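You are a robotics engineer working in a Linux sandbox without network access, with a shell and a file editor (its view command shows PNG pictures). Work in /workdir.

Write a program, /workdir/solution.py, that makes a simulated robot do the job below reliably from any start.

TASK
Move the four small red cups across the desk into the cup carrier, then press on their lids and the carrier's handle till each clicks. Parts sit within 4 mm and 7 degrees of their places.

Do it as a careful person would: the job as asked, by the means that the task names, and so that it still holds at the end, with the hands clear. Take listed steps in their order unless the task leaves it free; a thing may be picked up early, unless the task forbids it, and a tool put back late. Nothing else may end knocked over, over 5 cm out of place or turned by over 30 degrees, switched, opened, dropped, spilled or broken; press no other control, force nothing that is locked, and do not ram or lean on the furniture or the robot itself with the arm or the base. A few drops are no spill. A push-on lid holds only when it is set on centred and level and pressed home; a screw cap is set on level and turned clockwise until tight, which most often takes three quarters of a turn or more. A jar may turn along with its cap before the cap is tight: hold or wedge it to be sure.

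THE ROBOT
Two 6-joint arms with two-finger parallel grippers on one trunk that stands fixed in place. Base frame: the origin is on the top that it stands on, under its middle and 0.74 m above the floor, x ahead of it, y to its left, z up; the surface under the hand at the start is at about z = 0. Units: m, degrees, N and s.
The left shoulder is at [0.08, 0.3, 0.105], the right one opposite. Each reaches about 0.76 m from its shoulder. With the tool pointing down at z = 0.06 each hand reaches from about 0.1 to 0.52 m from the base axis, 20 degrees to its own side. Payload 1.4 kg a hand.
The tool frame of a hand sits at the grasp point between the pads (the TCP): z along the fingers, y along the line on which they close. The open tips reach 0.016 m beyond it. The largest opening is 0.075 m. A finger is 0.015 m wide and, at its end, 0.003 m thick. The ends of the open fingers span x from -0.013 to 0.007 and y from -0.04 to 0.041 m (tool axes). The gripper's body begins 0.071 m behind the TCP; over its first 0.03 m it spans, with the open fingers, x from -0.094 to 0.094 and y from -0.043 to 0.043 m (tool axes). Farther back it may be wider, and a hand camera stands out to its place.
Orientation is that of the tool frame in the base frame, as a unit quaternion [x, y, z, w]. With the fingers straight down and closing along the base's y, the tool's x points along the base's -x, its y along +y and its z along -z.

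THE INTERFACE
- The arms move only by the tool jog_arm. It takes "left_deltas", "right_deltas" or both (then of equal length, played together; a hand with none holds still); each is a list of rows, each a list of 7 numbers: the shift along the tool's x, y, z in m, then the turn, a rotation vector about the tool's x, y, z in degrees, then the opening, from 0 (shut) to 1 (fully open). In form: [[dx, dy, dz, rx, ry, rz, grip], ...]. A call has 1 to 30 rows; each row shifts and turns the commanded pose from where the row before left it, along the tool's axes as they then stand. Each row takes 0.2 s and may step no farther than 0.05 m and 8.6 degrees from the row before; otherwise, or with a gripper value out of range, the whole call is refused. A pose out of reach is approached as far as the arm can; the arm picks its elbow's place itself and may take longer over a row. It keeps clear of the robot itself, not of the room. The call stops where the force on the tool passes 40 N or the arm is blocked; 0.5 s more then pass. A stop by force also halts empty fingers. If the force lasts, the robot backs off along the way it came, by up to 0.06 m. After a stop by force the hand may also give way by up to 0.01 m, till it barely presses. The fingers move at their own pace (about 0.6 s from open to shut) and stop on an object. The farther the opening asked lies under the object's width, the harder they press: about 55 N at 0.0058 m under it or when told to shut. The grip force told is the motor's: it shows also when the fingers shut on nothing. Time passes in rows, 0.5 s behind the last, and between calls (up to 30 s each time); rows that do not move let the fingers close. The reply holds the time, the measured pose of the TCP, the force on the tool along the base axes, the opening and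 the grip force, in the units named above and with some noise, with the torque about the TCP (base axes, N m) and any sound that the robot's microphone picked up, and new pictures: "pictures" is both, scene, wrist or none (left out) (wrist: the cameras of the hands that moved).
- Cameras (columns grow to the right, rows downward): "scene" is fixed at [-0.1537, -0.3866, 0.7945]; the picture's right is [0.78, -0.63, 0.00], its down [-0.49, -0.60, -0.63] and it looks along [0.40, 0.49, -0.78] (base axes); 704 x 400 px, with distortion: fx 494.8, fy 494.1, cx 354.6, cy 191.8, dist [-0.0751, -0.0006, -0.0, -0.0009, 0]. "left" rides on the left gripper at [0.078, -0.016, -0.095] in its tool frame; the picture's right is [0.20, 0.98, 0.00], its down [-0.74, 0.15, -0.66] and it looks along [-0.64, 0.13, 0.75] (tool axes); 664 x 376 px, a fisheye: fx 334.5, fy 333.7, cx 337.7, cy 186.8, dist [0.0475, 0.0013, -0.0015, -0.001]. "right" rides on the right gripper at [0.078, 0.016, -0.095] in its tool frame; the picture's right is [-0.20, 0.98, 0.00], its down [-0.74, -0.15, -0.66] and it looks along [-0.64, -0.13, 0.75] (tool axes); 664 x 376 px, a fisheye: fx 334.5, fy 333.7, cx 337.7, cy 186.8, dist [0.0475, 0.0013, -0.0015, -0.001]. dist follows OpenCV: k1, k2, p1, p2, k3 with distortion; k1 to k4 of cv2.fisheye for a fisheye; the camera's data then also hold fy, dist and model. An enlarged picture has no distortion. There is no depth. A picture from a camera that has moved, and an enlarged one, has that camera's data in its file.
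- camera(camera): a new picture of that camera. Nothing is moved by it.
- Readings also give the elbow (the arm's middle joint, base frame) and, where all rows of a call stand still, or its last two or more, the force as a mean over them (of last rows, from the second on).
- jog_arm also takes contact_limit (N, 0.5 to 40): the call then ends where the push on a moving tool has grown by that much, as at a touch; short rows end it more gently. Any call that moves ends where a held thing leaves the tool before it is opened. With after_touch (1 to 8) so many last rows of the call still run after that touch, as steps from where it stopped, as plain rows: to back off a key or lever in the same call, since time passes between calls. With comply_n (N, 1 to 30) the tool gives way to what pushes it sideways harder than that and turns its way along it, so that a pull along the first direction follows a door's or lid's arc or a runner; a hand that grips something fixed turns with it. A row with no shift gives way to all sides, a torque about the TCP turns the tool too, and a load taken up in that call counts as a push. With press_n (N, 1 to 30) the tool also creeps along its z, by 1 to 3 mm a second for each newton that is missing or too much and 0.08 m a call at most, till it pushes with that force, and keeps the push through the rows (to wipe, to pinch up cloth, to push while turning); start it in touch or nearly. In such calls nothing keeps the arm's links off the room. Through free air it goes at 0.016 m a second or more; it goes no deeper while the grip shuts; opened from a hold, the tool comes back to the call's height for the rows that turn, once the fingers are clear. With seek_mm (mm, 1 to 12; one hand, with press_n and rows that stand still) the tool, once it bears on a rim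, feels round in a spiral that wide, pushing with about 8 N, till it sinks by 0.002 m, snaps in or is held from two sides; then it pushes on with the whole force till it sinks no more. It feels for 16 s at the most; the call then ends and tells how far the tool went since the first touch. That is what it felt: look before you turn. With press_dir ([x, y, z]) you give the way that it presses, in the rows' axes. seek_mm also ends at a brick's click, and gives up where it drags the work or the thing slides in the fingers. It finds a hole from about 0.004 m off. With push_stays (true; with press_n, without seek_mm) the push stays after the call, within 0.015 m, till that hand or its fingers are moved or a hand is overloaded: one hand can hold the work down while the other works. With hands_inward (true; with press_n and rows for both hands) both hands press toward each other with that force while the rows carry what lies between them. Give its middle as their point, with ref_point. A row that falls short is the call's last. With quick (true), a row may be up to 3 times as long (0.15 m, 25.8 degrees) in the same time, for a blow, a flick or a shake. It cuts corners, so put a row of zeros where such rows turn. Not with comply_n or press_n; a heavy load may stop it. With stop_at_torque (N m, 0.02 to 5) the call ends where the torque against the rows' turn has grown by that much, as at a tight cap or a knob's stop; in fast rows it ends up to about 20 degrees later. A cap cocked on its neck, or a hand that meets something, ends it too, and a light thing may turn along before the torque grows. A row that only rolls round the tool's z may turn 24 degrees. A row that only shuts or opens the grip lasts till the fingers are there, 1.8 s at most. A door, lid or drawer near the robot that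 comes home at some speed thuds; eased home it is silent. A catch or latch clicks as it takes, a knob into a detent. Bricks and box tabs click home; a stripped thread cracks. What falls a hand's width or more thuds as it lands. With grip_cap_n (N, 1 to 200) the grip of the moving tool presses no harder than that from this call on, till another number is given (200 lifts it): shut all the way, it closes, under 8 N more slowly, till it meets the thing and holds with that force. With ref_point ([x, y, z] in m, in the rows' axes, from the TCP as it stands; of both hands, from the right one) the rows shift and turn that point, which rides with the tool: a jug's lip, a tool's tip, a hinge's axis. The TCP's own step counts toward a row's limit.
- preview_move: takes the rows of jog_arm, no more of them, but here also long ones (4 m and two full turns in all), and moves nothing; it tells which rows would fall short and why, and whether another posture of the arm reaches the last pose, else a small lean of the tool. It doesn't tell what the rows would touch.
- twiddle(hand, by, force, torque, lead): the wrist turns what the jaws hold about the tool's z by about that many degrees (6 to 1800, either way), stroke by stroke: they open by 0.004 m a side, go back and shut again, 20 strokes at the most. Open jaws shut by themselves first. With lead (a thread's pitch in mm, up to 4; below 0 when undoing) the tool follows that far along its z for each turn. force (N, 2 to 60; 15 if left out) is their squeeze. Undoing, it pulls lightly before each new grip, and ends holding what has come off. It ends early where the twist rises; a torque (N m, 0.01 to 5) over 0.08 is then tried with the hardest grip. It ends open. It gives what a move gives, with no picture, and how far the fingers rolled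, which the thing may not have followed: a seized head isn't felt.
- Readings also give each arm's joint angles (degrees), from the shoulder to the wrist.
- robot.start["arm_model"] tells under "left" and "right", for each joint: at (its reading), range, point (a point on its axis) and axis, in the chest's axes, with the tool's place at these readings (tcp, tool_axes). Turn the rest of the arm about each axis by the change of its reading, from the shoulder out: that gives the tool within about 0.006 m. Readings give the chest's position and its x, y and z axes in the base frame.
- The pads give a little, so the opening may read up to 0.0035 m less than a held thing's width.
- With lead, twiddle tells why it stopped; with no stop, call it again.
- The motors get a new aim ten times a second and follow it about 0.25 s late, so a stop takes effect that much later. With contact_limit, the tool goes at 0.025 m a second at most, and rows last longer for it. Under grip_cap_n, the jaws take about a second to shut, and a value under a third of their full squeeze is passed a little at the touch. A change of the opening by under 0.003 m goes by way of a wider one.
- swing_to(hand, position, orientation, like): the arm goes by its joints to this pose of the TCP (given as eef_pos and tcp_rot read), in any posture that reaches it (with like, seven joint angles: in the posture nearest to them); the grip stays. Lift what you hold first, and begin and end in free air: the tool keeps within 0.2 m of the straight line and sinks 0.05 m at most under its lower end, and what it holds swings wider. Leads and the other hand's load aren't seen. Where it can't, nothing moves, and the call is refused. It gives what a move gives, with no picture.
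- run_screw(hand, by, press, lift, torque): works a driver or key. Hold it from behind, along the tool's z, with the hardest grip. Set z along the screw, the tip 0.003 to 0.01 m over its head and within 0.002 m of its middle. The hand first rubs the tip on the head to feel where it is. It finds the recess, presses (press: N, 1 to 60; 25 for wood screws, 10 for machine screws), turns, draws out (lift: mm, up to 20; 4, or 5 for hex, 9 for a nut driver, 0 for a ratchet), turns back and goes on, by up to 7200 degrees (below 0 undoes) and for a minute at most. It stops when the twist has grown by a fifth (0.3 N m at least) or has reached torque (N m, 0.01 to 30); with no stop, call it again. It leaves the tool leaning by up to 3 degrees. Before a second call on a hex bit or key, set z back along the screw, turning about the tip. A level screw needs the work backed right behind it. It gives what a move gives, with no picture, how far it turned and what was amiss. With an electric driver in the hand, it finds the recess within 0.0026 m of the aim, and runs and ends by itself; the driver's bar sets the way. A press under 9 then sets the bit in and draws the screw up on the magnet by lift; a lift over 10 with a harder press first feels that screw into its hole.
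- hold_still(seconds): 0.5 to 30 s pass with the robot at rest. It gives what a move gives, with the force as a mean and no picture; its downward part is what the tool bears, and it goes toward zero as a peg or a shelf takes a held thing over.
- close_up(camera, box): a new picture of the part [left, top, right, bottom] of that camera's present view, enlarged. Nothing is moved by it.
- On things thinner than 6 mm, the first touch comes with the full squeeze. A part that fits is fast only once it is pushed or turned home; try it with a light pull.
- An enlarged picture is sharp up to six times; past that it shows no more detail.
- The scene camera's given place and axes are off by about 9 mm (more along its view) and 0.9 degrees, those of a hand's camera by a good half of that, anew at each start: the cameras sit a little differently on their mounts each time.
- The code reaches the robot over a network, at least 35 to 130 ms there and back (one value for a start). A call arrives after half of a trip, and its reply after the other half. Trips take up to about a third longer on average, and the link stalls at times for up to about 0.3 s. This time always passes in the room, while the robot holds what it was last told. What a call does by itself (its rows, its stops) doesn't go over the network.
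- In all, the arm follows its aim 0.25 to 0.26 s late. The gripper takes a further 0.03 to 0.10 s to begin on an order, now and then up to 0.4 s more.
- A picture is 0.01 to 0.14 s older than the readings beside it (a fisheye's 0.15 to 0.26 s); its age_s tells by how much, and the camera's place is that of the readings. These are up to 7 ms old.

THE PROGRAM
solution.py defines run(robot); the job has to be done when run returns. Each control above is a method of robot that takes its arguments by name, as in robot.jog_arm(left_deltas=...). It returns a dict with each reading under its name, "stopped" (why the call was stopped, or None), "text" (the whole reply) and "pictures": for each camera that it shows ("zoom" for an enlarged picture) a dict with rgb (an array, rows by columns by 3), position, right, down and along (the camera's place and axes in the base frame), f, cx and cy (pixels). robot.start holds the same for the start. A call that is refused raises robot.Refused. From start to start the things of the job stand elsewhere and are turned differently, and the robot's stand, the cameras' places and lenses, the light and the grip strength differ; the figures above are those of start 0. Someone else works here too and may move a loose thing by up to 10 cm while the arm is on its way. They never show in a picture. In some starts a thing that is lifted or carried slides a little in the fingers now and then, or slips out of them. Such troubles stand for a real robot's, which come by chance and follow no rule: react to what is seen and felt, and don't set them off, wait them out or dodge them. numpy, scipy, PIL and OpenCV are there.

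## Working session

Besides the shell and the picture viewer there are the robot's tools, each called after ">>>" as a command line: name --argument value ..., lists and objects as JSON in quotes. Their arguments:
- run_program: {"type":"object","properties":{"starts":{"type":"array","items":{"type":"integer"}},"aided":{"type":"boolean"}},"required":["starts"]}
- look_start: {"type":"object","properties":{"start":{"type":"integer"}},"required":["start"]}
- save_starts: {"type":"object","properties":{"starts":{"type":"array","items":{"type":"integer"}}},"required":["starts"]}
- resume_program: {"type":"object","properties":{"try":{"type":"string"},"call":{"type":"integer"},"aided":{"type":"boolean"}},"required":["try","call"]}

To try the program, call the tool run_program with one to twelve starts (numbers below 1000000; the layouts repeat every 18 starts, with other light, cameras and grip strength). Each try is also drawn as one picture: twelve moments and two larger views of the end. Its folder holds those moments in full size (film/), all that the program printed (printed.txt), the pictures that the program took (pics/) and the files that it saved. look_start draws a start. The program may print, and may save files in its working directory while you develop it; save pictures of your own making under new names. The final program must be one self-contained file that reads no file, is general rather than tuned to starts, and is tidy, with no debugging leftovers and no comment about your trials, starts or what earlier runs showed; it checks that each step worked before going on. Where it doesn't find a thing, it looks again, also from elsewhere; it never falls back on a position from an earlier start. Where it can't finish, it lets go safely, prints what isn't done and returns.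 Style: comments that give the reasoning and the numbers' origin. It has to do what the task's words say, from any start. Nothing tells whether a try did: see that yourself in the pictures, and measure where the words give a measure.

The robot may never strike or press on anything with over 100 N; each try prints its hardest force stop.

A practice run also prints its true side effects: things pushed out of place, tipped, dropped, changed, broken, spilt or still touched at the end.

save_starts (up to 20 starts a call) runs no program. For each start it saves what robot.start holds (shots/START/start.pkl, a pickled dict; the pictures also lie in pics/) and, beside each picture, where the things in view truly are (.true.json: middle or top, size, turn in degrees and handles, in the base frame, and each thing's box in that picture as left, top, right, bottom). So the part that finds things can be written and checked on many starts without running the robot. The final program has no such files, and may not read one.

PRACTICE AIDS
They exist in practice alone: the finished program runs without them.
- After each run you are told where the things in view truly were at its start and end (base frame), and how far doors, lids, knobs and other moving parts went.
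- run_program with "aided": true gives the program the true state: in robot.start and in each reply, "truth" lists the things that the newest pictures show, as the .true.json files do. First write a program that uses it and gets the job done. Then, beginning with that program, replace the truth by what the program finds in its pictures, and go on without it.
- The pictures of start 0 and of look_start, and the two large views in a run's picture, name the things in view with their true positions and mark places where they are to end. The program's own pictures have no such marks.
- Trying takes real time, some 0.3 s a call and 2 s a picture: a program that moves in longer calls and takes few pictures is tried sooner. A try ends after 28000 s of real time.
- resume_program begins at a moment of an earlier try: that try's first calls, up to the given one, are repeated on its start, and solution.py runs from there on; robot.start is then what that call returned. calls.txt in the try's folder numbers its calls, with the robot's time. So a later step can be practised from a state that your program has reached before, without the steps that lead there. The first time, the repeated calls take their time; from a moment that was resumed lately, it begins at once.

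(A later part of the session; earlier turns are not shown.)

View /workdir/dev/a.png

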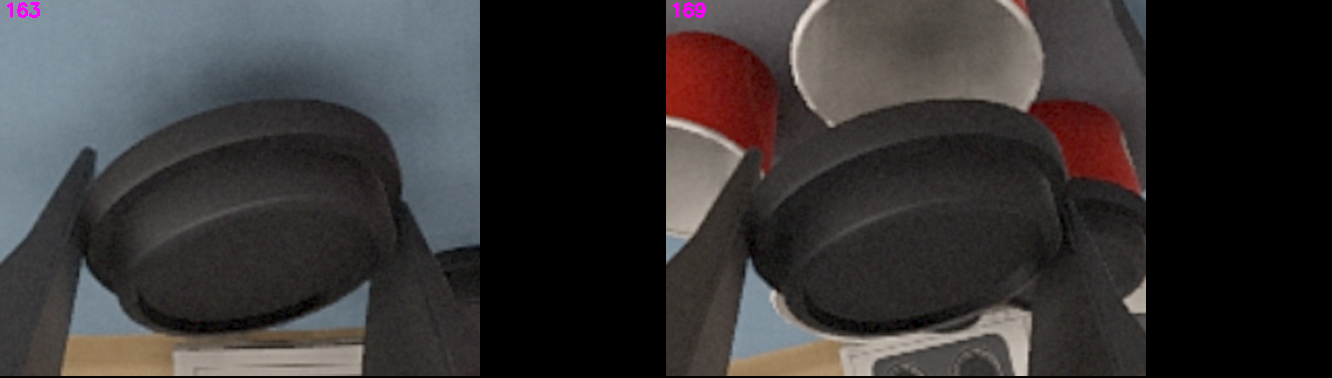

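```bash
cd /workdir/dev; ls; wc -l src/*; cat src/10_head.py src/20_shapes.py
```

```text
a.png
b.png
base.py
build.sh
camcls.py
debug.py
e1.py
e2.py
e3.py
e4.py
e5.py
ed.py
f1.py
f10.py
f2.py
f3.py
f4.py
f5.py
f6.py
f7.py
f8.py
f9.py
kin.py
lg.sh
lib.py
lids.py
m0.png
m1.png
m2.png
mont.py
r1.py
r2.py
sheet.py
show.py
sm.py
src
src_v1
src_v2
t1.py
t10.py
t11.py
t12.py
t13.py
t14.py
t15.py
t16.py
t17.py
t2.py
t3.py
t4.py
t5.py
t6.py
t7.py
t8.py
t9.py
vis.py
x1.py
x2.py
x3.py
   88 src/10_head.py
  227 src/20_shapes.py
  153 src/30_vision.py
  248 src/40_arm.py
  153 src/50_desk.py
  425 src/60_job.py
 1294 total
"""Puts four cups into a carrier, clicks their lids on, and clicks the carrier's handle in.

The joints are soft and the readings lie millimetres and degrees off the truth, so no place is
taken on trust: the hand's camera measures the held part and its seat in one picture, by fitting
their known outlines to the picture's edges, and the hand moves by the difference.
Lengths are in metres, angles in radians unless they are said to be degrees.
"""
import cv2
import numpy as np
from scipy.spatial.transform import Rotation

X, Y, Z = np.eye(3)
DEG = np.pi / 180


class Setback(Exception):
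    """Something is not as expected, so the step begins anew with a fresh look."""


class Failed(Exception):
    """The job cannot be finished; the text says why."""


# ------------------------------------------------------------------------------------ geometry

def length(v):
    return np.linalg.norm(v, axis=-1)


def unit(v):
    return v / (length(v)[..., None] + 1e-12)


def turn(vector):
    """Rotation matrix of a rotation vector."""
    return cv2.Rodrigues(np.asarray(vector, float))[0]


def turn_vector(matrix):
    return Rotation.from_matrix(matrix).as_rotvec()


def swing(a, b):
    """The shortest rotation, as a vector, that lays the unit vector a on b."""
    axis = np.cross(a, b)
    return unit(axis) * np.arctan2(length(axis), a @ b)


def heading(v):
    return np.arctan2(v[1], v[0])


def grid(*axes):
    return np.stack(np.meshgrid(*axes, indexing='ij'), -1).reshape(-1, len(axes))


def pointing(yaw, pitch):
    """Tool axes with a level closing line and the fingers leaning by pitch toward yaw."""
    return turn(yaw * Z) @ turn((np.pi - pitch) * Y)


class Pose:
    """A place p with axes R (as columns). Calling it takes points from its frame to the outer one."""

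    def __init__(self, p=(0, 0, 0), R=np.eye(3)):
        self.p, self.R = np.array(p, float), np.array(R, float)

    def __call__(self, points):
        return points @ self.R.T + self.p

    def __matmul__(self, other):
        return Pose(self(other.p), self.R @ other.R)

    def inverse(self):
        return Pose(-self.p @ self.R, self.R.T)

    def moved(self, shift, rotation=(0, 0, 0)):
        """Shifted, and turned about its own origin, both in the outer frame's axes."""
        return Pose(self.p + shift, turn(rotation) @ self.R)

    def less(self, other):
        """The shift and the rotation vector that take the other pose to this one."""
        return np.r_[self.p - other.p, turn_vector(self.R @ other.R.T)]

    def tilt(self):
        return np.arccos(np.clip(self.R[2, 2], -1, 1))


# -------------------------------------------------------------------------------------- shapes
# Sizes of the kit's parts and of the fingers, measured in enlarged pictures. A part's origin is
# the middle of its foot. outline(eye) gives points on its visible edges, the outward normals there
# and the colour cue that falls off across each; solid(points) tells which points lie within it.

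DARK, RED, ORANGE, GREY, HIDDEN = range(5)
MAT = 0.010                # top of the mat; the bare desk is at 0


def edge(eye, points, tangents, outward, cue, bulge=0.0):
    """One stretch of outline; bulge is the radius to which the edge is rounded."""
    normals = unit(np.cross(tangents, points - eye))
    normals *= np.sign((normals * outward).sum(-1))[:, None]
    return points + bulge * normals, normals, np.full(len(points), cue)


def ring(eye, centre, radius, cue, bulge=0.0, count=48, facing=1):
    angle = (np.arange(count) + 0.5) * 2 * np.pi / count
    out = np.c_[np.cos(angle), np.sin(angle), 0 * angle]
    return edge(eye, centre + radius * out, np.cross(Z, out), facing * out, cue, bulge)


def line(eye, a, b, outward, cue, step=0.004):
    count = max(2, round(length(np.subtract(b, a)) / step))
    share = (np.arange(count)[:, None] + 0.5) / count
    return edge(eye, a + share * np.subtract(b, a), np.subtract(b, a), outward, cue)


def hoops(*sizes):
    """Eight points on each of these circles (radius, z)."""
    return np.array([(r * np.cos(a), r * np.sin(a), z) for r, z in sizes for a in np.arange(8) * np.pi / 4])


def joined(stretches):
    return tuple(np.concatenate(column) for column in zip(*stretches))


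def visible(shape, eye):
    """The shape's outline, less what the shape itself covers."""
    points, normals, cues = shape.outline(eye)
    steps = np.r_[0.0005:0.012:0.001, 0.012:0.13:0.003][:, None, None]
    beside, sight = points + 0.0002 * normals, unit(eye - points)
    shown = ~shape.solid(beside + steps * sight).any(0)
    if shape.cue in (DARK, ORANGE):            # all of one colour: an edge also needs a free background
        shown &= ~shape.solid(beside - steps * sight).any(0)
    return points[shown], normals[shown], cues[shown]


class Cup:
    name, cue, radius, height = 'cup', RED, 0.0295, 0.076
    lean, support = 0.04, 0.6
    hull, gaps, squeeze = hoops((0.022, 0), (0.026, 0.038), (0.03, 0.076)), (0.042, 0.06), 6
    entry, stages = 0.0335, (0.025, 0.008, 0.005)
    rim, foot, flare = 0.02845, 0.02065, 0.1048      # middle of the rolled rim; wall r = foot + flare z

    def outline(self, eye):
        # The wall's two sides as seen from the eye are where its tangent planes touch the cone.
        cosine = np.clip((self.foot + self.flare * eye[2]) / max(length(eye[:2]), 1e-6), -1, 1)
        points, normals, cues = ring(eye, (self.height - 0.001) * Z, self.rim, GREY, 0.001, 64)
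        # Between them the rim is seen against the wall, so there it is the red that ends.
        near = unit(points[:, :2]) @ unit(eye[:2]) > cosine + 0.1
        normals[near], cues[near] = -normals[near], RED
        # The red print begins 2.3 mm above the foot.
        stretches = [(points, normals, cues), ring(eye, 0.0023 * Z, 0.0209, RED)]
        for angle in heading(eye) + np.array([-1, 1]) * np.arccos(cosine):
            out = turn(angle * Z) @ X
            stretches.append(line(eye, *[(self.foot + self.flare * z) * out + z * Z for z in (0.006, 0.068)], out, RED))
        return joined(stretches)

    def solid(self, points):
        z = points[..., 2]
        return length(points[..., :2]) < np.interp(z, (0, 0.074), (0.0204, 0.0281), 0, 0)


class Lid:
    name, cue, radius, height = 'lid', DARK, 0.031, 0.016
    lean, support = 0.15, 0.78                       # it may lie aslant on the mat's edge
    hull, gaps, squeeze = hoops((0.031, 0), (0.026, 0.016)), (0.046, 0.064), 30
    entry, stages = 0.006, (0.03, 0.01, 0.005)
    rings = ((0.0305, 0.0005, 0.0005), (0.0287, 0.0046, 0.002), (0.0237, 0.0139, 0.002))  # r, z, bulge

    def outline(self, eye):
        return joined([ring(eye, z * Z, r, DARK, bulge, 64) for r, z, bulge in self.rings])

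    def solid(self, points):
        z = points[..., 2]
        radius = np.interp(z, (0, 0.005, 0.0066, 0.0145, 0.0158), (0.0308, 0.0305, 0.0275, 0.0254, 0.0237), 0, 0)
        return length(points[..., :2]) < radius


class Handle:
    """A flat part in its x-z plane: a loop on a stem, which ends in the tab that clicks."""
    name, cue, radius, height = 'handle', ORANGE, 0.036, 0.118
    lean, support = 0.05, 0.55
    hull = np.vstack([grid((-0.012, 0.012), (0,), (0, 0.04)), grid((-0.036, 0.036), (0,), (0.08, 0.118))])
    gaps, squeeze = (0.0025, 0.012), 200
    entry, stages = 0.018, (0.075, 0.03, 0.008, 0.005)
    # Slabs with rounded corners: half width, half thickness, bottom, top, corner radius.
    tab, stem = (0.0079, 0.0024, 0, 0.0182, 0), (0.0118, 0.0035, 0.0182, 0.085, 0)
    loop, window = (0.0359, 0.0035, 0.081, 0.118, 0.008), (0.0265, 0.0035, 0.090, 0.109, 0.003)

    def __init__(self, free):
        self.slabs = [self.stem, self.loop] + [self.tab] * free       # the tab shows only out of a slot

    def outline(self, eye):
        stretches = []
        for slab in (*self.slabs, self.window):
            (width, half, low, top, corner), sign = slab, -1 if slab is self.window else 1
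            middle, inner = (low + top) / 2 * Z, np.array([width - corner, 0, (top - low) / 2 - corner])
            for out, along in ((X, Z), (-X, Z), (Z, X), (-Z, X)):
                side, reach = middle + out * (inner + corner), along * inner
                stretches += [line(eye, side - reach + half * face, side + reach + half * face, sign * out + face,
                                   ORANGE, 0.003) for face in (-Y, Y)]
            # Seen edge on, it ends where the line of sight grazes a corner.
            for quarter in grid((-1, 1), (0,), (-1, 1)) if sign > 0 else ():
                centre = middle + quarter * inner
                out = unit(np.cross(Y, centre - eye))
                out *= np.sign(out @ quarter)
                if (out * quarter >= 0).all():
                    point = centre + corner * out
                    stretches.append(line(eye, point - 0.8 * half * Y, point + 0.8 * half * Y, out, ORANGE, 0.0008))
        return joined(stretches)

    def solid(self, points):
        def within(width, half, low, top, corner):
            x = np.maximum(np.abs(points[..., 0]) - width + corner, 0)
            z = np.maximum(np.abs(points[..., 2] - (low + top) / 2) - (top - low) / 2 + corner, 0)
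            return (np.abs(points[..., 1]) < half) & (np.hypot(x, z) <= corner)
        return np.any([within(*slab) for slab in self.slabs], 0) & ~within(*self.window)


class Seat:
    """The place of a part's foot in the carrier's frame."""

    def __init__(self, shape, place):
        self.shape, self.place, self.filled = shape, place, False


class Carrier:
    """The top plate with four holes and the slot (along x), and the parts that sit in it so far."""
    name, cue, radius, height = 'carrier', GREY, 0.082, 0.037
    lean, support = 0.05, 0.6
    holes = grid((-0.0431, 0.0431), (-0.0431, 0.0431), (0.0035,))     # where the cups' feet rest
    hole_radius, corner, slot = 0.0243, 0.016, (0.008, 0.0025)

    def __init__(self):
        self.seats = ([Seat(CUP, hole) for hole in self.holes]
                      + [Seat(LID, hole + (CUP.height - LID.entry) * Z) for hole in self.holes]
                      + [Seat(HANDLE, (self.height - HANDLE.entry) * Z)])

    @property
    def parts(self):
        return [(seat.shape, seat.place) for seat in self.seats if seat.filled]

    def empty(self, shape=None):
        """The empty seats, for this shape or for any, in the task's order."""
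        return [seat for seat in self.seats if not seat.filled and shape in (None, seat.shape)]

    def outline(self, eye):
        top, straight = self.height * Z, self.radius - self.corner
        stretches = [ring(eye, hole * (1, 1, 0) + top, self.hole_radius, GREY, count=32, facing=-1)
                     for hole in self.holes]
        for out, along in ((X, Y), (-X, Y), (Y, X), (-Y, X)):
            middle = top + self.radius * out
            stretches.append(line(eye, middle - straight * along, middle + straight * along, out, GREY, 0.007))
            middle, reach = top + out * (*self.slot, 0), 0.8 * along * (*self.slot, 0)
            stretches.append(line(eye, middle - reach, middle + reach, out, DARK, 0.002))
        for shape, place in self.parts:
            points, normals, cues = visible(shape, eye - place)
            above = points[:, 2] + place[2] > self.height
            stretches.append((points[above] + place, normals[above], cues[above]))
        return joined(stretches)

    def solid(self, points):
        inside = np.zeros(points.shape[:-1], bool)
        for shape, place in self.parts:
            inside |= shape.solid(points - place)
        return inside


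class Squeezed:
    """A held part: the fingers narrow a paper cup along its y axis, by up to a tenth."""

    def __init__(self, shape, width):
        self.shape = FREE_HANDLE if shape is HANDLE else shape
        self.cue, self.height, self.scale = shape.cue, shape.height, np.array([1, width, 1])

    def outline(self, eye):
        points, normals, cues = self.shape.outline(eye / self.scale)
        return points * self.scale, unit(normals / self.scale), cues

    def solid(self, points):
        return self.shape.solid(points / self.scale)


class Fingers:
    """Both fingers in the tool frame. Columns: z, x of the back edge, thickness."""
    cue, height, front = DARK, 0.0, 0.0065
    table = np.array([(16, -7.2, 2.4), (13, -9.6, 2.9), (8, -14.3, 3.8), (0, -20.7, 5.2), (-10, -27.3, 7),
                      (-20, -33.9, 11), (-30, -55, 21), (-43, -94, 28)]) / 1000

    def __init__(self, gap):
        self.gap = gap

    def corners(self, side):
        """The corners of one finger's cross sections: inner back, outer front, inner front, outer back."""
        z, back, thick = self.table.T
        inner, outer = side * self.gap / 2 + 0 * z, side * (self.gap / 2 + thick)
        front = self.front + 0 * z
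        return [np.c_[x, y, z] for x, y in ((back, inner), (front, outer), (front, inner), (back, outer))]

    def outline(self, eye):
        stretches = []
        for side in (-1, 1):
            inner, outer, front, _ = self.corners(side)
            stretches += [line(eye, inner[i], inner[i + 1], -side * Y - X, DARK, 0.003) for i in range(5)]
            stretches += [line(eye, outer[i], outer[i + 1], side * Y, DARK, 0.003) for i in range(4)]
            stretches.append(line(eye, front[0], outer[0], Z, DARK))
        return joined(stretches)

    def solid(self, points):
        return np.zeros(points.shape[:-1], bool)


CUP, LID, HANDLE, FREE_HANDLE = Cup(), Lid(), Handle(free=False), Handle(free=True)
```

```bash
cd /workdir/dev; cat src/30_vision.py src/40_arm.py
```

```text
# -------------------------------------------------------------------------------------- vision

def camera_pose(picture):
    axes = np.array([picture['right'], picture['down'], picture['along']]).T
    return Pose(picture['position'], Rotation.from_matrix(axes).as_matrix())


class View:
    """A picture with its camera's pose, in which known shapes are searched for and measured."""

    def __init__(self, picture, pose):
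        self.pose, self.lens, self.dist = pose, picture.get('model'), picture.get('dist')
        self.focal = np.array([picture['f'], picture.get('fy', picture['f'])])
        self.centre = np.array([picture['cx'], picture['cy']])
        self.rgb = cv2.GaussianBlur(picture['rgb'].astype(np.float32), (0, 0), 0.8)
        r, g, b = cv2.split(self.rgb)
        most, least = np.maximum(np.maximum(r, g), b), np.minimum(np.minimum(r, g), b)
        # The cues are ratios, so that exposure drops out, scaled to change by about 1 across a good edge.
        self.cues = np.dstack([-np.log(most + 10) / 0.7, np.maximum(r - g, 0) / (r + g + 20) / 0.4,
                               np.clip(np.minimum(2 * (g - b), r - g - 0.7 * b) / (r + 20) / 0.25, 0, 1),
                               np.clip(1.6 - (most - least) / (most + 10) / 0.2, 0, 1), 0 * r])
        self.cues[[0, -1], :, HIDDEN] = self.cues[:, [0, -1], HIDDEN] = 1
        # The level from which a cue counts as that colour; black is half as bright as the brighter parts.
        self.least = {DARK: np.percentile(self.cues[::4, ::4, DARK], 25) + 1, RED: 0.8, ORANGE: 0.6, GREY: 0.6}

    def pixels(self, points):
        c = (points - self.pose.p) @ self.pose.R
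        u = c[..., :2] / np.maximum(c[..., 2:], 1e-4)
        r2, k = (u * u).sum(-1, keepdims=True) + 1e-12, self.dist
        if self.lens == 'fisheye':
            angle = np.arctan(np.sqrt(r2))
            u = u * angle / np.sqrt(r2) * np.polyval([*k[::-1], 1], angle * angle)
        elif self.lens:
            u = u * np.polyval([k[4], k[1], k[0], 1], np.minimum(r2, 2))
        return u * self.focal + self.centre

    def cues_at(self, points):
        rows, columns = self.rgb.shape[:2]
        u = np.clip(self.pixels(points) + 0.5, 0, (columns - 1, rows - 1)).astype(int)
        return self.cues[u[..., 1], u[..., 0]]

    def hide(self, points, margin=4):
        """Marks as hidden what lies behind the hull of these points, and margin pixels round it."""
        points = points[(points - self.pose.p) @ self.pose.R[:, 2] > 0.01]
        if len(points) > 2:
            hull = cv2.convexHull(np.clip(self.pixels(points), -4000, 4000).astype(np.int32))
            mask = np.zeros(self.rgb.shape[:2], np.uint8)
            cv2.fillConvexPoly(mask, hull, 1)
            cv2.polylines(mask, [hull], True, 1, 2 * margin + 1)
            self.cues[mask > 0, HIDDEN] = 1

    def outline(self, shape, pose):
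        points, normals, cues = visible(shape, pose.inverse()(self.pose.p))
        return pose(points), normals @ pose.R.T, cues

    def contrast(self, points, normals, cues, reach):
        """How well (0..1) the picture changes as it should across each point, and whether it shows."""
        inner, outer = self.cues_at(points - reach * normals), self.cues_at(points + reach * normals)
        drop = inner - outer
        drop[..., GREY] = inner[..., GREY] * np.minimum(4 * np.abs(drop[..., DARK]) + drop[..., GREY], 1)
        value = np.clip(drop[..., np.arange(len(cues)), cues], 0, 1)
        return value, inner[..., HIDDEN] + outer[..., HIDDEN] == 0

    def match(self, shape, pose, shifts, reach):
        """A score (0..1) for each shift of the shape; what is hidden counts as a poor match."""
        outline = self.outline(shape, pose)
        points, normals, cues = (column[::max(1, len(column) // 50)] for column in outline)
        value, shown = self.contrast(points + shifts[:, None], normals, cues, reach)
        return np.where(shown, value, 0.25).mean(1)

    def edges(self, points, normals, cues, width):
        """For each point: pixels to the best edge within width, pixels per metre, found, shown."""
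        at = self.pixels(points)
        along = unit(self.pixels(points + 1e-4 * np.cross(normals, points - self.pose.p)) - at)
        across = along[:, ::-1] * (1, -1)
        scale = ((self.pixels(points + 1e-5 * normals) - at) * across).sum(1) / 1e-5
        across, scale = across * np.sign(scale)[:, None], np.abs(scale)
        offsets = np.arange(-width - 1, width + 1.01, 0.5)
        path = (at[:, None] + offsets[:, None] * across[:, None]).astype(np.float32)
        profile = sum(cv2.remap(self.rgb, path + side * along[:, None].astype(np.float32), None,
                                cv2.INTER_LINEAR, borderMode=cv2.BORDER_REPLICATE) for side in (-1, 0, 1)) / 3
        slope = length(profile[:, 2:] - profile[:, :-2])
        before, here, after = slope[:, :-2], slope[:, 1:-1], slope[:, 2:]
        offsets, step = offsets[2:-2], normals / scale[:, None]
        value, shown = self.contrast(points + offsets[:, None, None] * step, step, cues, 1.8)
        peaks = here * (here >= before) * (here > after) * (here > 2) * ((value > 0.12) & shown).T
        best = np.arange(len(at)), np.argmax(peaks * np.exp(-0.5 * (offsets / width) ** 2), 1)
        # A parabola through the three samples round the peak places the edge between pixels.
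        fraction = 0.25 * (before - after)[best] / np.minimum((before - 2 * here + after)[best], -1e-9)
        found = peaks[best] > 0
        return np.where(found, offsets[best[1]] + fraction, 0), scale, found, shown[len(offsets) // 2]

    def fit(self, shape, guess, spread, search=0.0, axes=np.eye(3)):
        """The shape's pose near a guess whose error has the spreads (along the axes, and about them).

        The result also tells the share of the visible outline that lies on edges (support), the share
        of the outline that is visible (seen) and the spreads that are left.
        """
        spread, pose = np.asarray(spread, float), guess
        if search:
            sight = unit(guess.p + shape.height / 2 * Z - self.pose.p)
            side = unit(np.cross(sight, X + Y + Z))
            steps = np.linspace(-search, search, 19)
            shifts = grid(steps, steps, steps[1::4]) @ np.array([side, np.cross(sight, side), sight])
            score = self.match(shape, guess, shifts, max(search / 9, 0.001))
            pose = guess.moved(shifts[np.argmax(score - 0.01 * length(shifts @ axes / spread[:3]) ** 2)])
        for width in (7, 5, 3, 2, 2):
            points, normals, cues = self.outline(shape, pose)
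            offset, scale, found, shown = self.edges(points, normals, cues, width)
            slopes = scale[:, None] * np.c_[normals @ axes, np.cross(points - pose.p, normals) @ axes] * spread
            drift = np.r_[(pose.p - guess.p) @ axes, turn_vector(pose.R @ guess.R.T) @ axes] / spread
            change = np.zeros(6)
            for softness in (0.6, 0.4, 0.25, 0.25):
                weight = found / (1 + ((offset - slopes @ change) / (softness * width)) ** 2) ** 2
                normal = slopes.T @ (slopes * weight[:, None]) + np.eye(6)
                change = np.linalg.solve(normal, slopes.T @ (weight * offset) - drift)
            pose = pose.moved(*(change * spread).reshape(2, 3) @ axes.T)
        pose.support = (found & shown & (np.abs(offset - slopes @ change) < 1)).sum() / max(shown.sum(), 1)
        pose.merit = weight.sum() / max(shown.sum(), 1)
        pose.seen, pose.spread = shown.mean(), spread * np.sqrt(np.diag(np.linalg.inv(normal)))
        return pose

    def coloured(self, shape, pose):
        """Whether the shape's own colour lies just within its outline."""
        points, normals, cues = self.outline(shape, pose)
        inner = self.cues_at((points - 0.003 * normals)[cues == shape.cue])
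        levels = inner[inner[:, HIDDEN] == 0, shape.cue]
        return len(levels) > 5 and np.percentile(levels, 75) > self.least[shape.cue]

    def find(self, shape, area, z, yaws=(0,)):
        """All things of this shape that stand in the area (x, x, y, y) at about height z, best first."""
        shifts = grid(*[np.arange(-0.03, 0.031, 0.004)] * 2, (0,))
        hits = []
        for tile in grid(*(np.arange(low + 0.03, high + 0.03, 0.064) for low, high in (area[:2], area[2:])), (z,)):
            cues = self.cues_at(tile + shifts + 0.6 * shape.height * Z)
            if not (cues[cues[:, HIDDEN] == 0, shape.cue] > self.least[shape.cue]).any():
                continue
            for yaw in yaws:
                pose = Pose(tile, turn(yaw * Z))
                score = self.match(shape, pose, shifts, 0.004)
                hits.append((score.max(), pose.moved(shifts[np.argmax(score)])))
        tried, things = [], []
        for score, pose in sorted(hits, key=lambda hit: -hit[0])[:24]:
            if score < 0.42 or any(length((pose.p - p)[:2]) < 0.02 for p in tried):
                continue
            tried.append(pose.p)
            pose = self.fit(shape, pose, (0.01, 0.01, 0.008, shape.lean, shape.lean, 0.1), 0.008)
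            if (pose.support > shape.support and pose.seen > 0.45 and self.coloured(shape, pose)
                    and all(length((pose.p - other.p)[:2]) > 1.5 * shape.radius for other in things)):
                things.append(pose)
        return things


# ----------------------------------------------------------------------------------------- arm

class Arm:
    """One arm with its hand and camera. Its poses are the readings, corrected by what the camera saw."""
    joints = [0, 1, 3, 4, 5, 6]                # the third joint of the readings does not move
    opening, shut = 0.075, 0.002               # the widest gap, and one that no part leaves
    reversal = np.array([0.5, 1.5, 1.0, 0.6, 0.4, 0.2])      # how much a joint's turning back is shunned
    # Half the gears' play, measured against the camera. Gravity takes it up in the joints that it loads.
    backlash = np.array([0.15, 0.03, 0.02, 0.03, 0.1, 0.06]) * DEG

    def __init__(self, robot, side):
        self.robot, self.side = robot, side
        model, chest = robot.start['arm_model'][side], np.array(robot.start['chest position'])
        self.zero, self.limits = (np.radians(np.array(model[key])[self.joints]) for key in ('at', 'range'))
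        self.pivots = np.array(model['point'])[self.joints] + chest
        self.axes = unit(np.array(model['axis'])[self.joints])
        self.tool = Pose(model['tcp'] + chest, Rotation.from_matrix(np.array(model['tool_axes']).T).as_matrix())
        self.base = self.pivots[0] * (1, 1, 0)
        self.lead = np.zeros(6)                # command less reading, for each joint
        self.friction = np.ones(6)             # as a multiple of the usual; learnt from the moves
        self.bend = np.zeros(3)                # truth less reading, for the three wrist joints
        self.offset = np.zeros(3)              # truth less reading, for the tool's place
        self.play = np.zeros(6)                # link less motor, for each joint
        self.went = np.zeros(6)                # by how much each joint turned in the last call
        self.grip, self.load, self.held, self.width, self.clicks = 1.0, None, None, 1.0, 0
        self.awake = False                     # whether it has looked round and is calibrated
        self.read(robot.start)
        self.mount = self.given_mount = self.reading.inverse() @ camera_pose(robot.start['pictures'][side])

    # Kinematics.

    def chain(self, angles):
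        """The tool's pose at these joint angles, and its Jacobian."""
        frame, axes, pivots = Pose(), [], []
        for axis, pivot, angle in zip(self.axes, self.pivots, angles - self.zero):
            axes.append(frame.R @ axis)
            pivots.append(frame(pivot))
            rotation = turn(axis * angle)
            frame = frame @ Pose(pivot - rotation @ pivot, rotation)
        tool = frame @ self.tool
        return tool, np.vstack([np.cross(axes, tool.p - pivots).T, np.transpose(axes)])

    def solve(self, pose, angles=None, margin=2.5 * DEG):
        """Joint angles that bring the tool to this pose, or None if it is out of reach."""
        angles = self.zero if angles is None else angles
        for _ in range(25):
            tool, jacobian = self.chain(angles)
            tool = self.corrected(tool, jacobian)
            error = pose.less(tool)
            if length(error) < 3e-5:
                within = (angles > self.limits[:, 0] + margin) & (angles < self.limits[:, 1] - margin)
                return angles if within.all() and 40 * DEG < angles[2] < 150 * DEG else None
            step = np.linalg.solve(jacobian.T @ jacobian + 1e-5 * np.eye(6), jacobian.T @ error)
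            angles = angles + step / max(1, np.abs(step).max() / 0.4)
        return None

    def corrected(self, tool, jacobian, way=1):
        return tool.moved(way * self.offset, way * jacobian[3:, 3:] @ self.bend)

    def bearing(self, point):
        return heading(point - self.base)

    def reachable(self, pose, angles=None):
        """The pose, with the fingers leaning outward as far as the wrist's limit asks, and its angles."""
        axis = turn(self.bearing(pose.p) * Z) @ -Y
        for lean in np.arange(0, 45, 1.5) * DEG:
            leaning = pose.moved(0, lean * axis)
            solution = self.solve(leaning, angles)
            if solution is not None:
                return leaning, solution
        raise Setback(f'the {self.side} hand cannot reach {pose.p.round(3)}')

    def between(self, a, b, share):
        """A pose on the straight line; the hand turns with the arm, so that the wrist stays in range."""
        p = a.p + share * (b.p - a.p)
        first, last = (turn(-self.bearing(end.p) * Z) @ end.R for end in (a, b))
        return Pose(p, turn(self.bearing(p) * Z) @ turn(share * turn_vector(last @ first.T)) @ first)

    # Readings and pictures.

    def read(self, reply):
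        def value(name):
            return np.array(reply[f'{self.side}_{name}'], float)
        self.reading = Pose(value('eef_pos'), Rotation.from_quat(value('tcp_rot')).as_matrix())
        self.angles = np.radians(value('joint angles')[self.joints])
        self.gap, self.force = float(value('finger_gap')), value('contact_force')
        self.jacobian = self.chain(self.angles)[1]
        self.clicks += any(sound in str(reply.get('heard')) for sound in ('click', 'snap'))
        return reply

    @property
    def pose(self):
        return self.corrected(self.reading.moved(*(self.jacobian @ self.play).reshape(2, 3)), self.jacobian)

    def snapshot(self):
        picture = self.robot.camera(camera=self.side)['pictures'][self.side]
        self.reading = camera_pose(picture) @ self.given_mount.inverse()
        return picture, self.reading.moved(*(self.jacobian @ self.play).reshape(2, 3)), self.jacobian, self.gap

    def view(self, snapshot=None, loaded=True):
        """What the hand's camera sees, with the hand itself and its load masked."""
        picture, reading, jacobian, gap = snapshot or self.snapshot()
        tool = self.corrected(reading, jacobian)
        view = View(picture, tool @ self.mount)
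        for side in (-1, 1):
            corners = np.array(Fingers(gap).corners(side))
            for section in range(corners.shape[1] - 1):
                view.hide(tool(corners[:, section:section + 2].reshape(-1, 3)))
        view.hide(tool(grid((-0.094, -0.04, 0.007), np.linspace(-0.07, 0.07, 5), (-0.08, -0.069))))
        if self.load and loaded:
            view.hide(view.outline(Squeezed(self.load, self.width), tool @ self.held)[0])
        return view

    def calibrate(self, snapshots):
        """Finds how the camera really sits, from the open fingers in pictures with different backgrounds."""
        picture = dict(snapshots[0][0], rgb=np.max([snapshot[0]['rgb'] for snapshot in snapshots], 0))
        fingers = View(picture, self.mount).fit(Fingers(snapshots[0][3]), Pose(), [0.005] * 3 + [0.006] * 3, 0.013)
        if fingers.support < 0.6:
            raise Setback(f'the {self.side} camera does not show its fingers')
        self.mount = fingers.inverse() @ self.mount

    def anchor(self, seen, place):
        """Corrects the readings so that a level thing, seen at that pose, is level and at this place."""
        before = self.pose
        self.bend += np.linalg.solve(self.jacobian[3:, 3:], swing(seen.R[:, 2], Z))
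        seen = self.pose @ before.inverse() @ seen
        shift = np.where(np.isnan(place), 0, place - seen.p)
        self.offset += shift
        return seen.moved(shift)

    # Moves.

    def slack(self, point):
        """How far friction lets each joint trail its command; the shoulder's grows with the reach."""
        shoulder = max(2.5 * length((point - self.base)[:2]), 0.35)
        return np.array([0.25, shoulder, 0.75, 0.55, 0.45, 0.5]) * DEG * self.friction

    def jog(self, rows, **options):
        """Plays rows of shift and turn, which nothing should stop, and checks that the load is still there."""
        before, rows = self.reading, [[*map(float, row), self.grip] for row in rows]
        for first in range(0, len(rows), 30):
            reply = self.read(self.robot.jog_arm(**{f'{self.side}_deltas': rows[first:first + 30]}, **options))
            if reply['stopped'] or 'out of reach' in reply['text']:
                self.lead = np.zeros(6)
                raise Setback(f'the {self.side} hand did not get where it was sent')
        self.went = np.linalg.solve(self.jacobian, self.reading.less(before))
        self.lead = self.lead - self.went
        self.play = np.clip(self.play - self.went, -self.backlash, self.backlash)
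        if self.load and self.gap < self.shut:
            name, self.load = self.load.name, None
            raise Setback(f'the {name} slipped out of the fingers')

    def wait(self, rows, **options):
        self.jog([np.zeros(6)] * rows, **options)

    def move(self, *corners, step=0.03, touch=False):
        """Goes through these poses in straight lines, slowing at each.

        With touch the last pose may lie beyond a stop: the soft joints turn the rest of the way into
        a push of about 0.7 N a millimetre, which lasts till the next move.
        """
        start, play, rows = self.pose, self.play, []
        command = self.reading.moved(*(self.jacobian @ self.lead).reshape(2, 3))
        lead = np.clip(self.lead, -self.slack(start.p), self.slack(start.p))
        # The model's angles differ a little from the read ones, so the path is taken from the model alone.
        solution = self.solve(start, self.angles, -5 * DEG)
        angles = moved_to = self.angles if solution is None else solution
        for corner in corners:
            corner = self.reachable(corner, angles)[0]
            size = max(length(corner.p - start.p) / step, length(corner.less(start)[3:]) / (5 * DEG))
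            count = int(np.ceil(1.3 * size + 0.5 * (size > 0.3) + 1e-6))
            for share in np.arange(1, count + 1) / count:
                share -= 0.5 * np.sin(2 * np.pi * share) / (2 * np.pi)
                pose, angles = self.reachable(self.between(start, corner, share), angles)
                # Each joint's command runs ahead by its slack, in the direction in which it goes.
                moving, way = np.abs(angles - moved_to) > 0.1 * DEG, np.sign(angles - moved_to)
                lead = np.where(moving, way * self.slack(pose.p), lead)
                play = np.where(moving, -way * self.backlash, play)
                moved_to = np.where(moving, angles, moved_to)
                jacobian = self.chain(angles)[1]
                aim = self.corrected(pose, jacobian, -1).moved(*(jacobian @ (lead - play)).reshape(2, 3))
                # A row may step 0.05 m and 8.6 degrees at the most.
                parts = int(max(length(aim.p - command.p) / 0.048, length(aim.less(command)[3:]) / (8.3 * DEG))) + 1
                for left in range(parts, 0, -1):
                    change = command.inverse() @ aim
                    shift, rotation = change.p / left, turn_vector(change.R) / left
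                    rows.append(np.r_[shift, rotation / DEG])
                    command = command @ Pose(shift, turn(rotation))
            start = corner
        self.jog(rows + [np.zeros(6)])
        self.play = play if len(corners) > 1 else self.play
        self.lead = lead + touch * np.linalg.solve(self.jacobian, start.less(self.pose))

    def nudge(self, error, jacobian):
        """One small step against an error that is scaled, like the Jacobian, by what is tolerated.

        A joint that turns back must first cross its dead band, which is known only roughly. So the step
        uses as few joints as will do, prefers those that go on as they went, and falls a little short.
        """
        options = []
        for used in grid(*[(False, True)] * 6)[1:]:
            part, step = jacobian[:, used] * DEG, np.zeros(6)
            step[used] = np.linalg.solve(part.T @ part + 0.3 * np.eye(used.sum()), part.T @ error) * DEG
            cost = length(error - jacobian @ step) ** 2 + 0.15 * used.sum() + self.reversal @ (step * self.lead < 0)
            options.append((cost, step))
        step = min(options, key=lambda option: option[0])[1]
        way, slack, was = np.sign(step), self.slack(self.reading.p), self.lead
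        back = way * was < 0
        ahead = np.where(back, slack - 0.12 * DEG, np.maximum(slack, way * was + 0.06 * DEG * (way * was > slack)))
        self.lead = np.where(way != 0, step + self.play + way * (ahead + self.backlash), was)
        row = (self.jacobian @ (self.lead - was)).reshape(2, 3) @ self.reading.R / 2
        self.jog([np.r_[row[0], row[1] / DEG]] * 2 + [np.zeros(6)] * 2)
        # A joint that has moved stands at the edge of its band, which tells how wide that is.
        went = way * self.went > 0.07 * DEG
        self.friction *= np.where(went, np.clip(way * self.lead / slack, 0.5, 1.8) ** 0.2, 1)
        self.friction = np.clip(self.friction, 0.4, 2.5)
        self.lead = np.where(went, way * self.slack(self.reading.p), self.lead)

    def settle(self, pose, within, point=np.zeros(3)):
        """Goes to a pose nearby and makes up for what friction leaves at a point of the tool frame."""
        pose = self.reachable(pose, self.angles)[0]
        if length(pose(point) - self.pose(point)) > 0.006 or length(pose.less(self.pose)[3:]) > 2.5 * DEG:
            self.move(pose, step=0.01)
        # Height and turns matter less than the place over the desk.
        tolerance = np.array([within, within, 0.003, 1.4 * DEG, 1.4 * DEG, 2 * DEG])
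        for _ in range(4):
            now, jacobian = self.pose, self.jacobian.copy()
            error = np.r_[pose(point) - now(point), pose.less(now)[3:]] / tolerance
            if length(error) < 1.4:
                break
            jacobian[:3] += np.cross(jacobian[3:].T, now.R @ point).T
            self.nudge(error, jacobian / tolerance[:, None])

    def fingers(self, gap, **options):
        self.grip = float(np.clip(gap / self.opening, 0, 1))
        self.wait(3, **options)

    def cloud(self, gap, loaded=True):
        """Points on the hand, its camera and its load, in the tool frame, for keeping clear of things."""
        fingers = np.array([Fingers(gap).corners(side) for side in (-1, 1)])
        points = [fingers.reshape(-1, 3), (fingers[:, :2] + fingers[:, 2:]).reshape(-1, 3) / 2,
                  grid(np.linspace(-0.094, 0.006, 6), np.linspace(-0.045, 0.045, 5), (-0.06,)),
                  self.mount.p + grid((-0.04, -0.01, 0.018), (-0.012, 0.012), (-0.005, 0.011))]
        # The wrist is a round body whose axis runs 0.044 m behind the fingers.
        points.append(hoops((0.035, -0.08), (0.035, -0.13), (0.035, -0.18)) - 0.044 * X)
        return np.vstack(points + [self.held(self.load.hull)] if self.load and loaded else points)
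```

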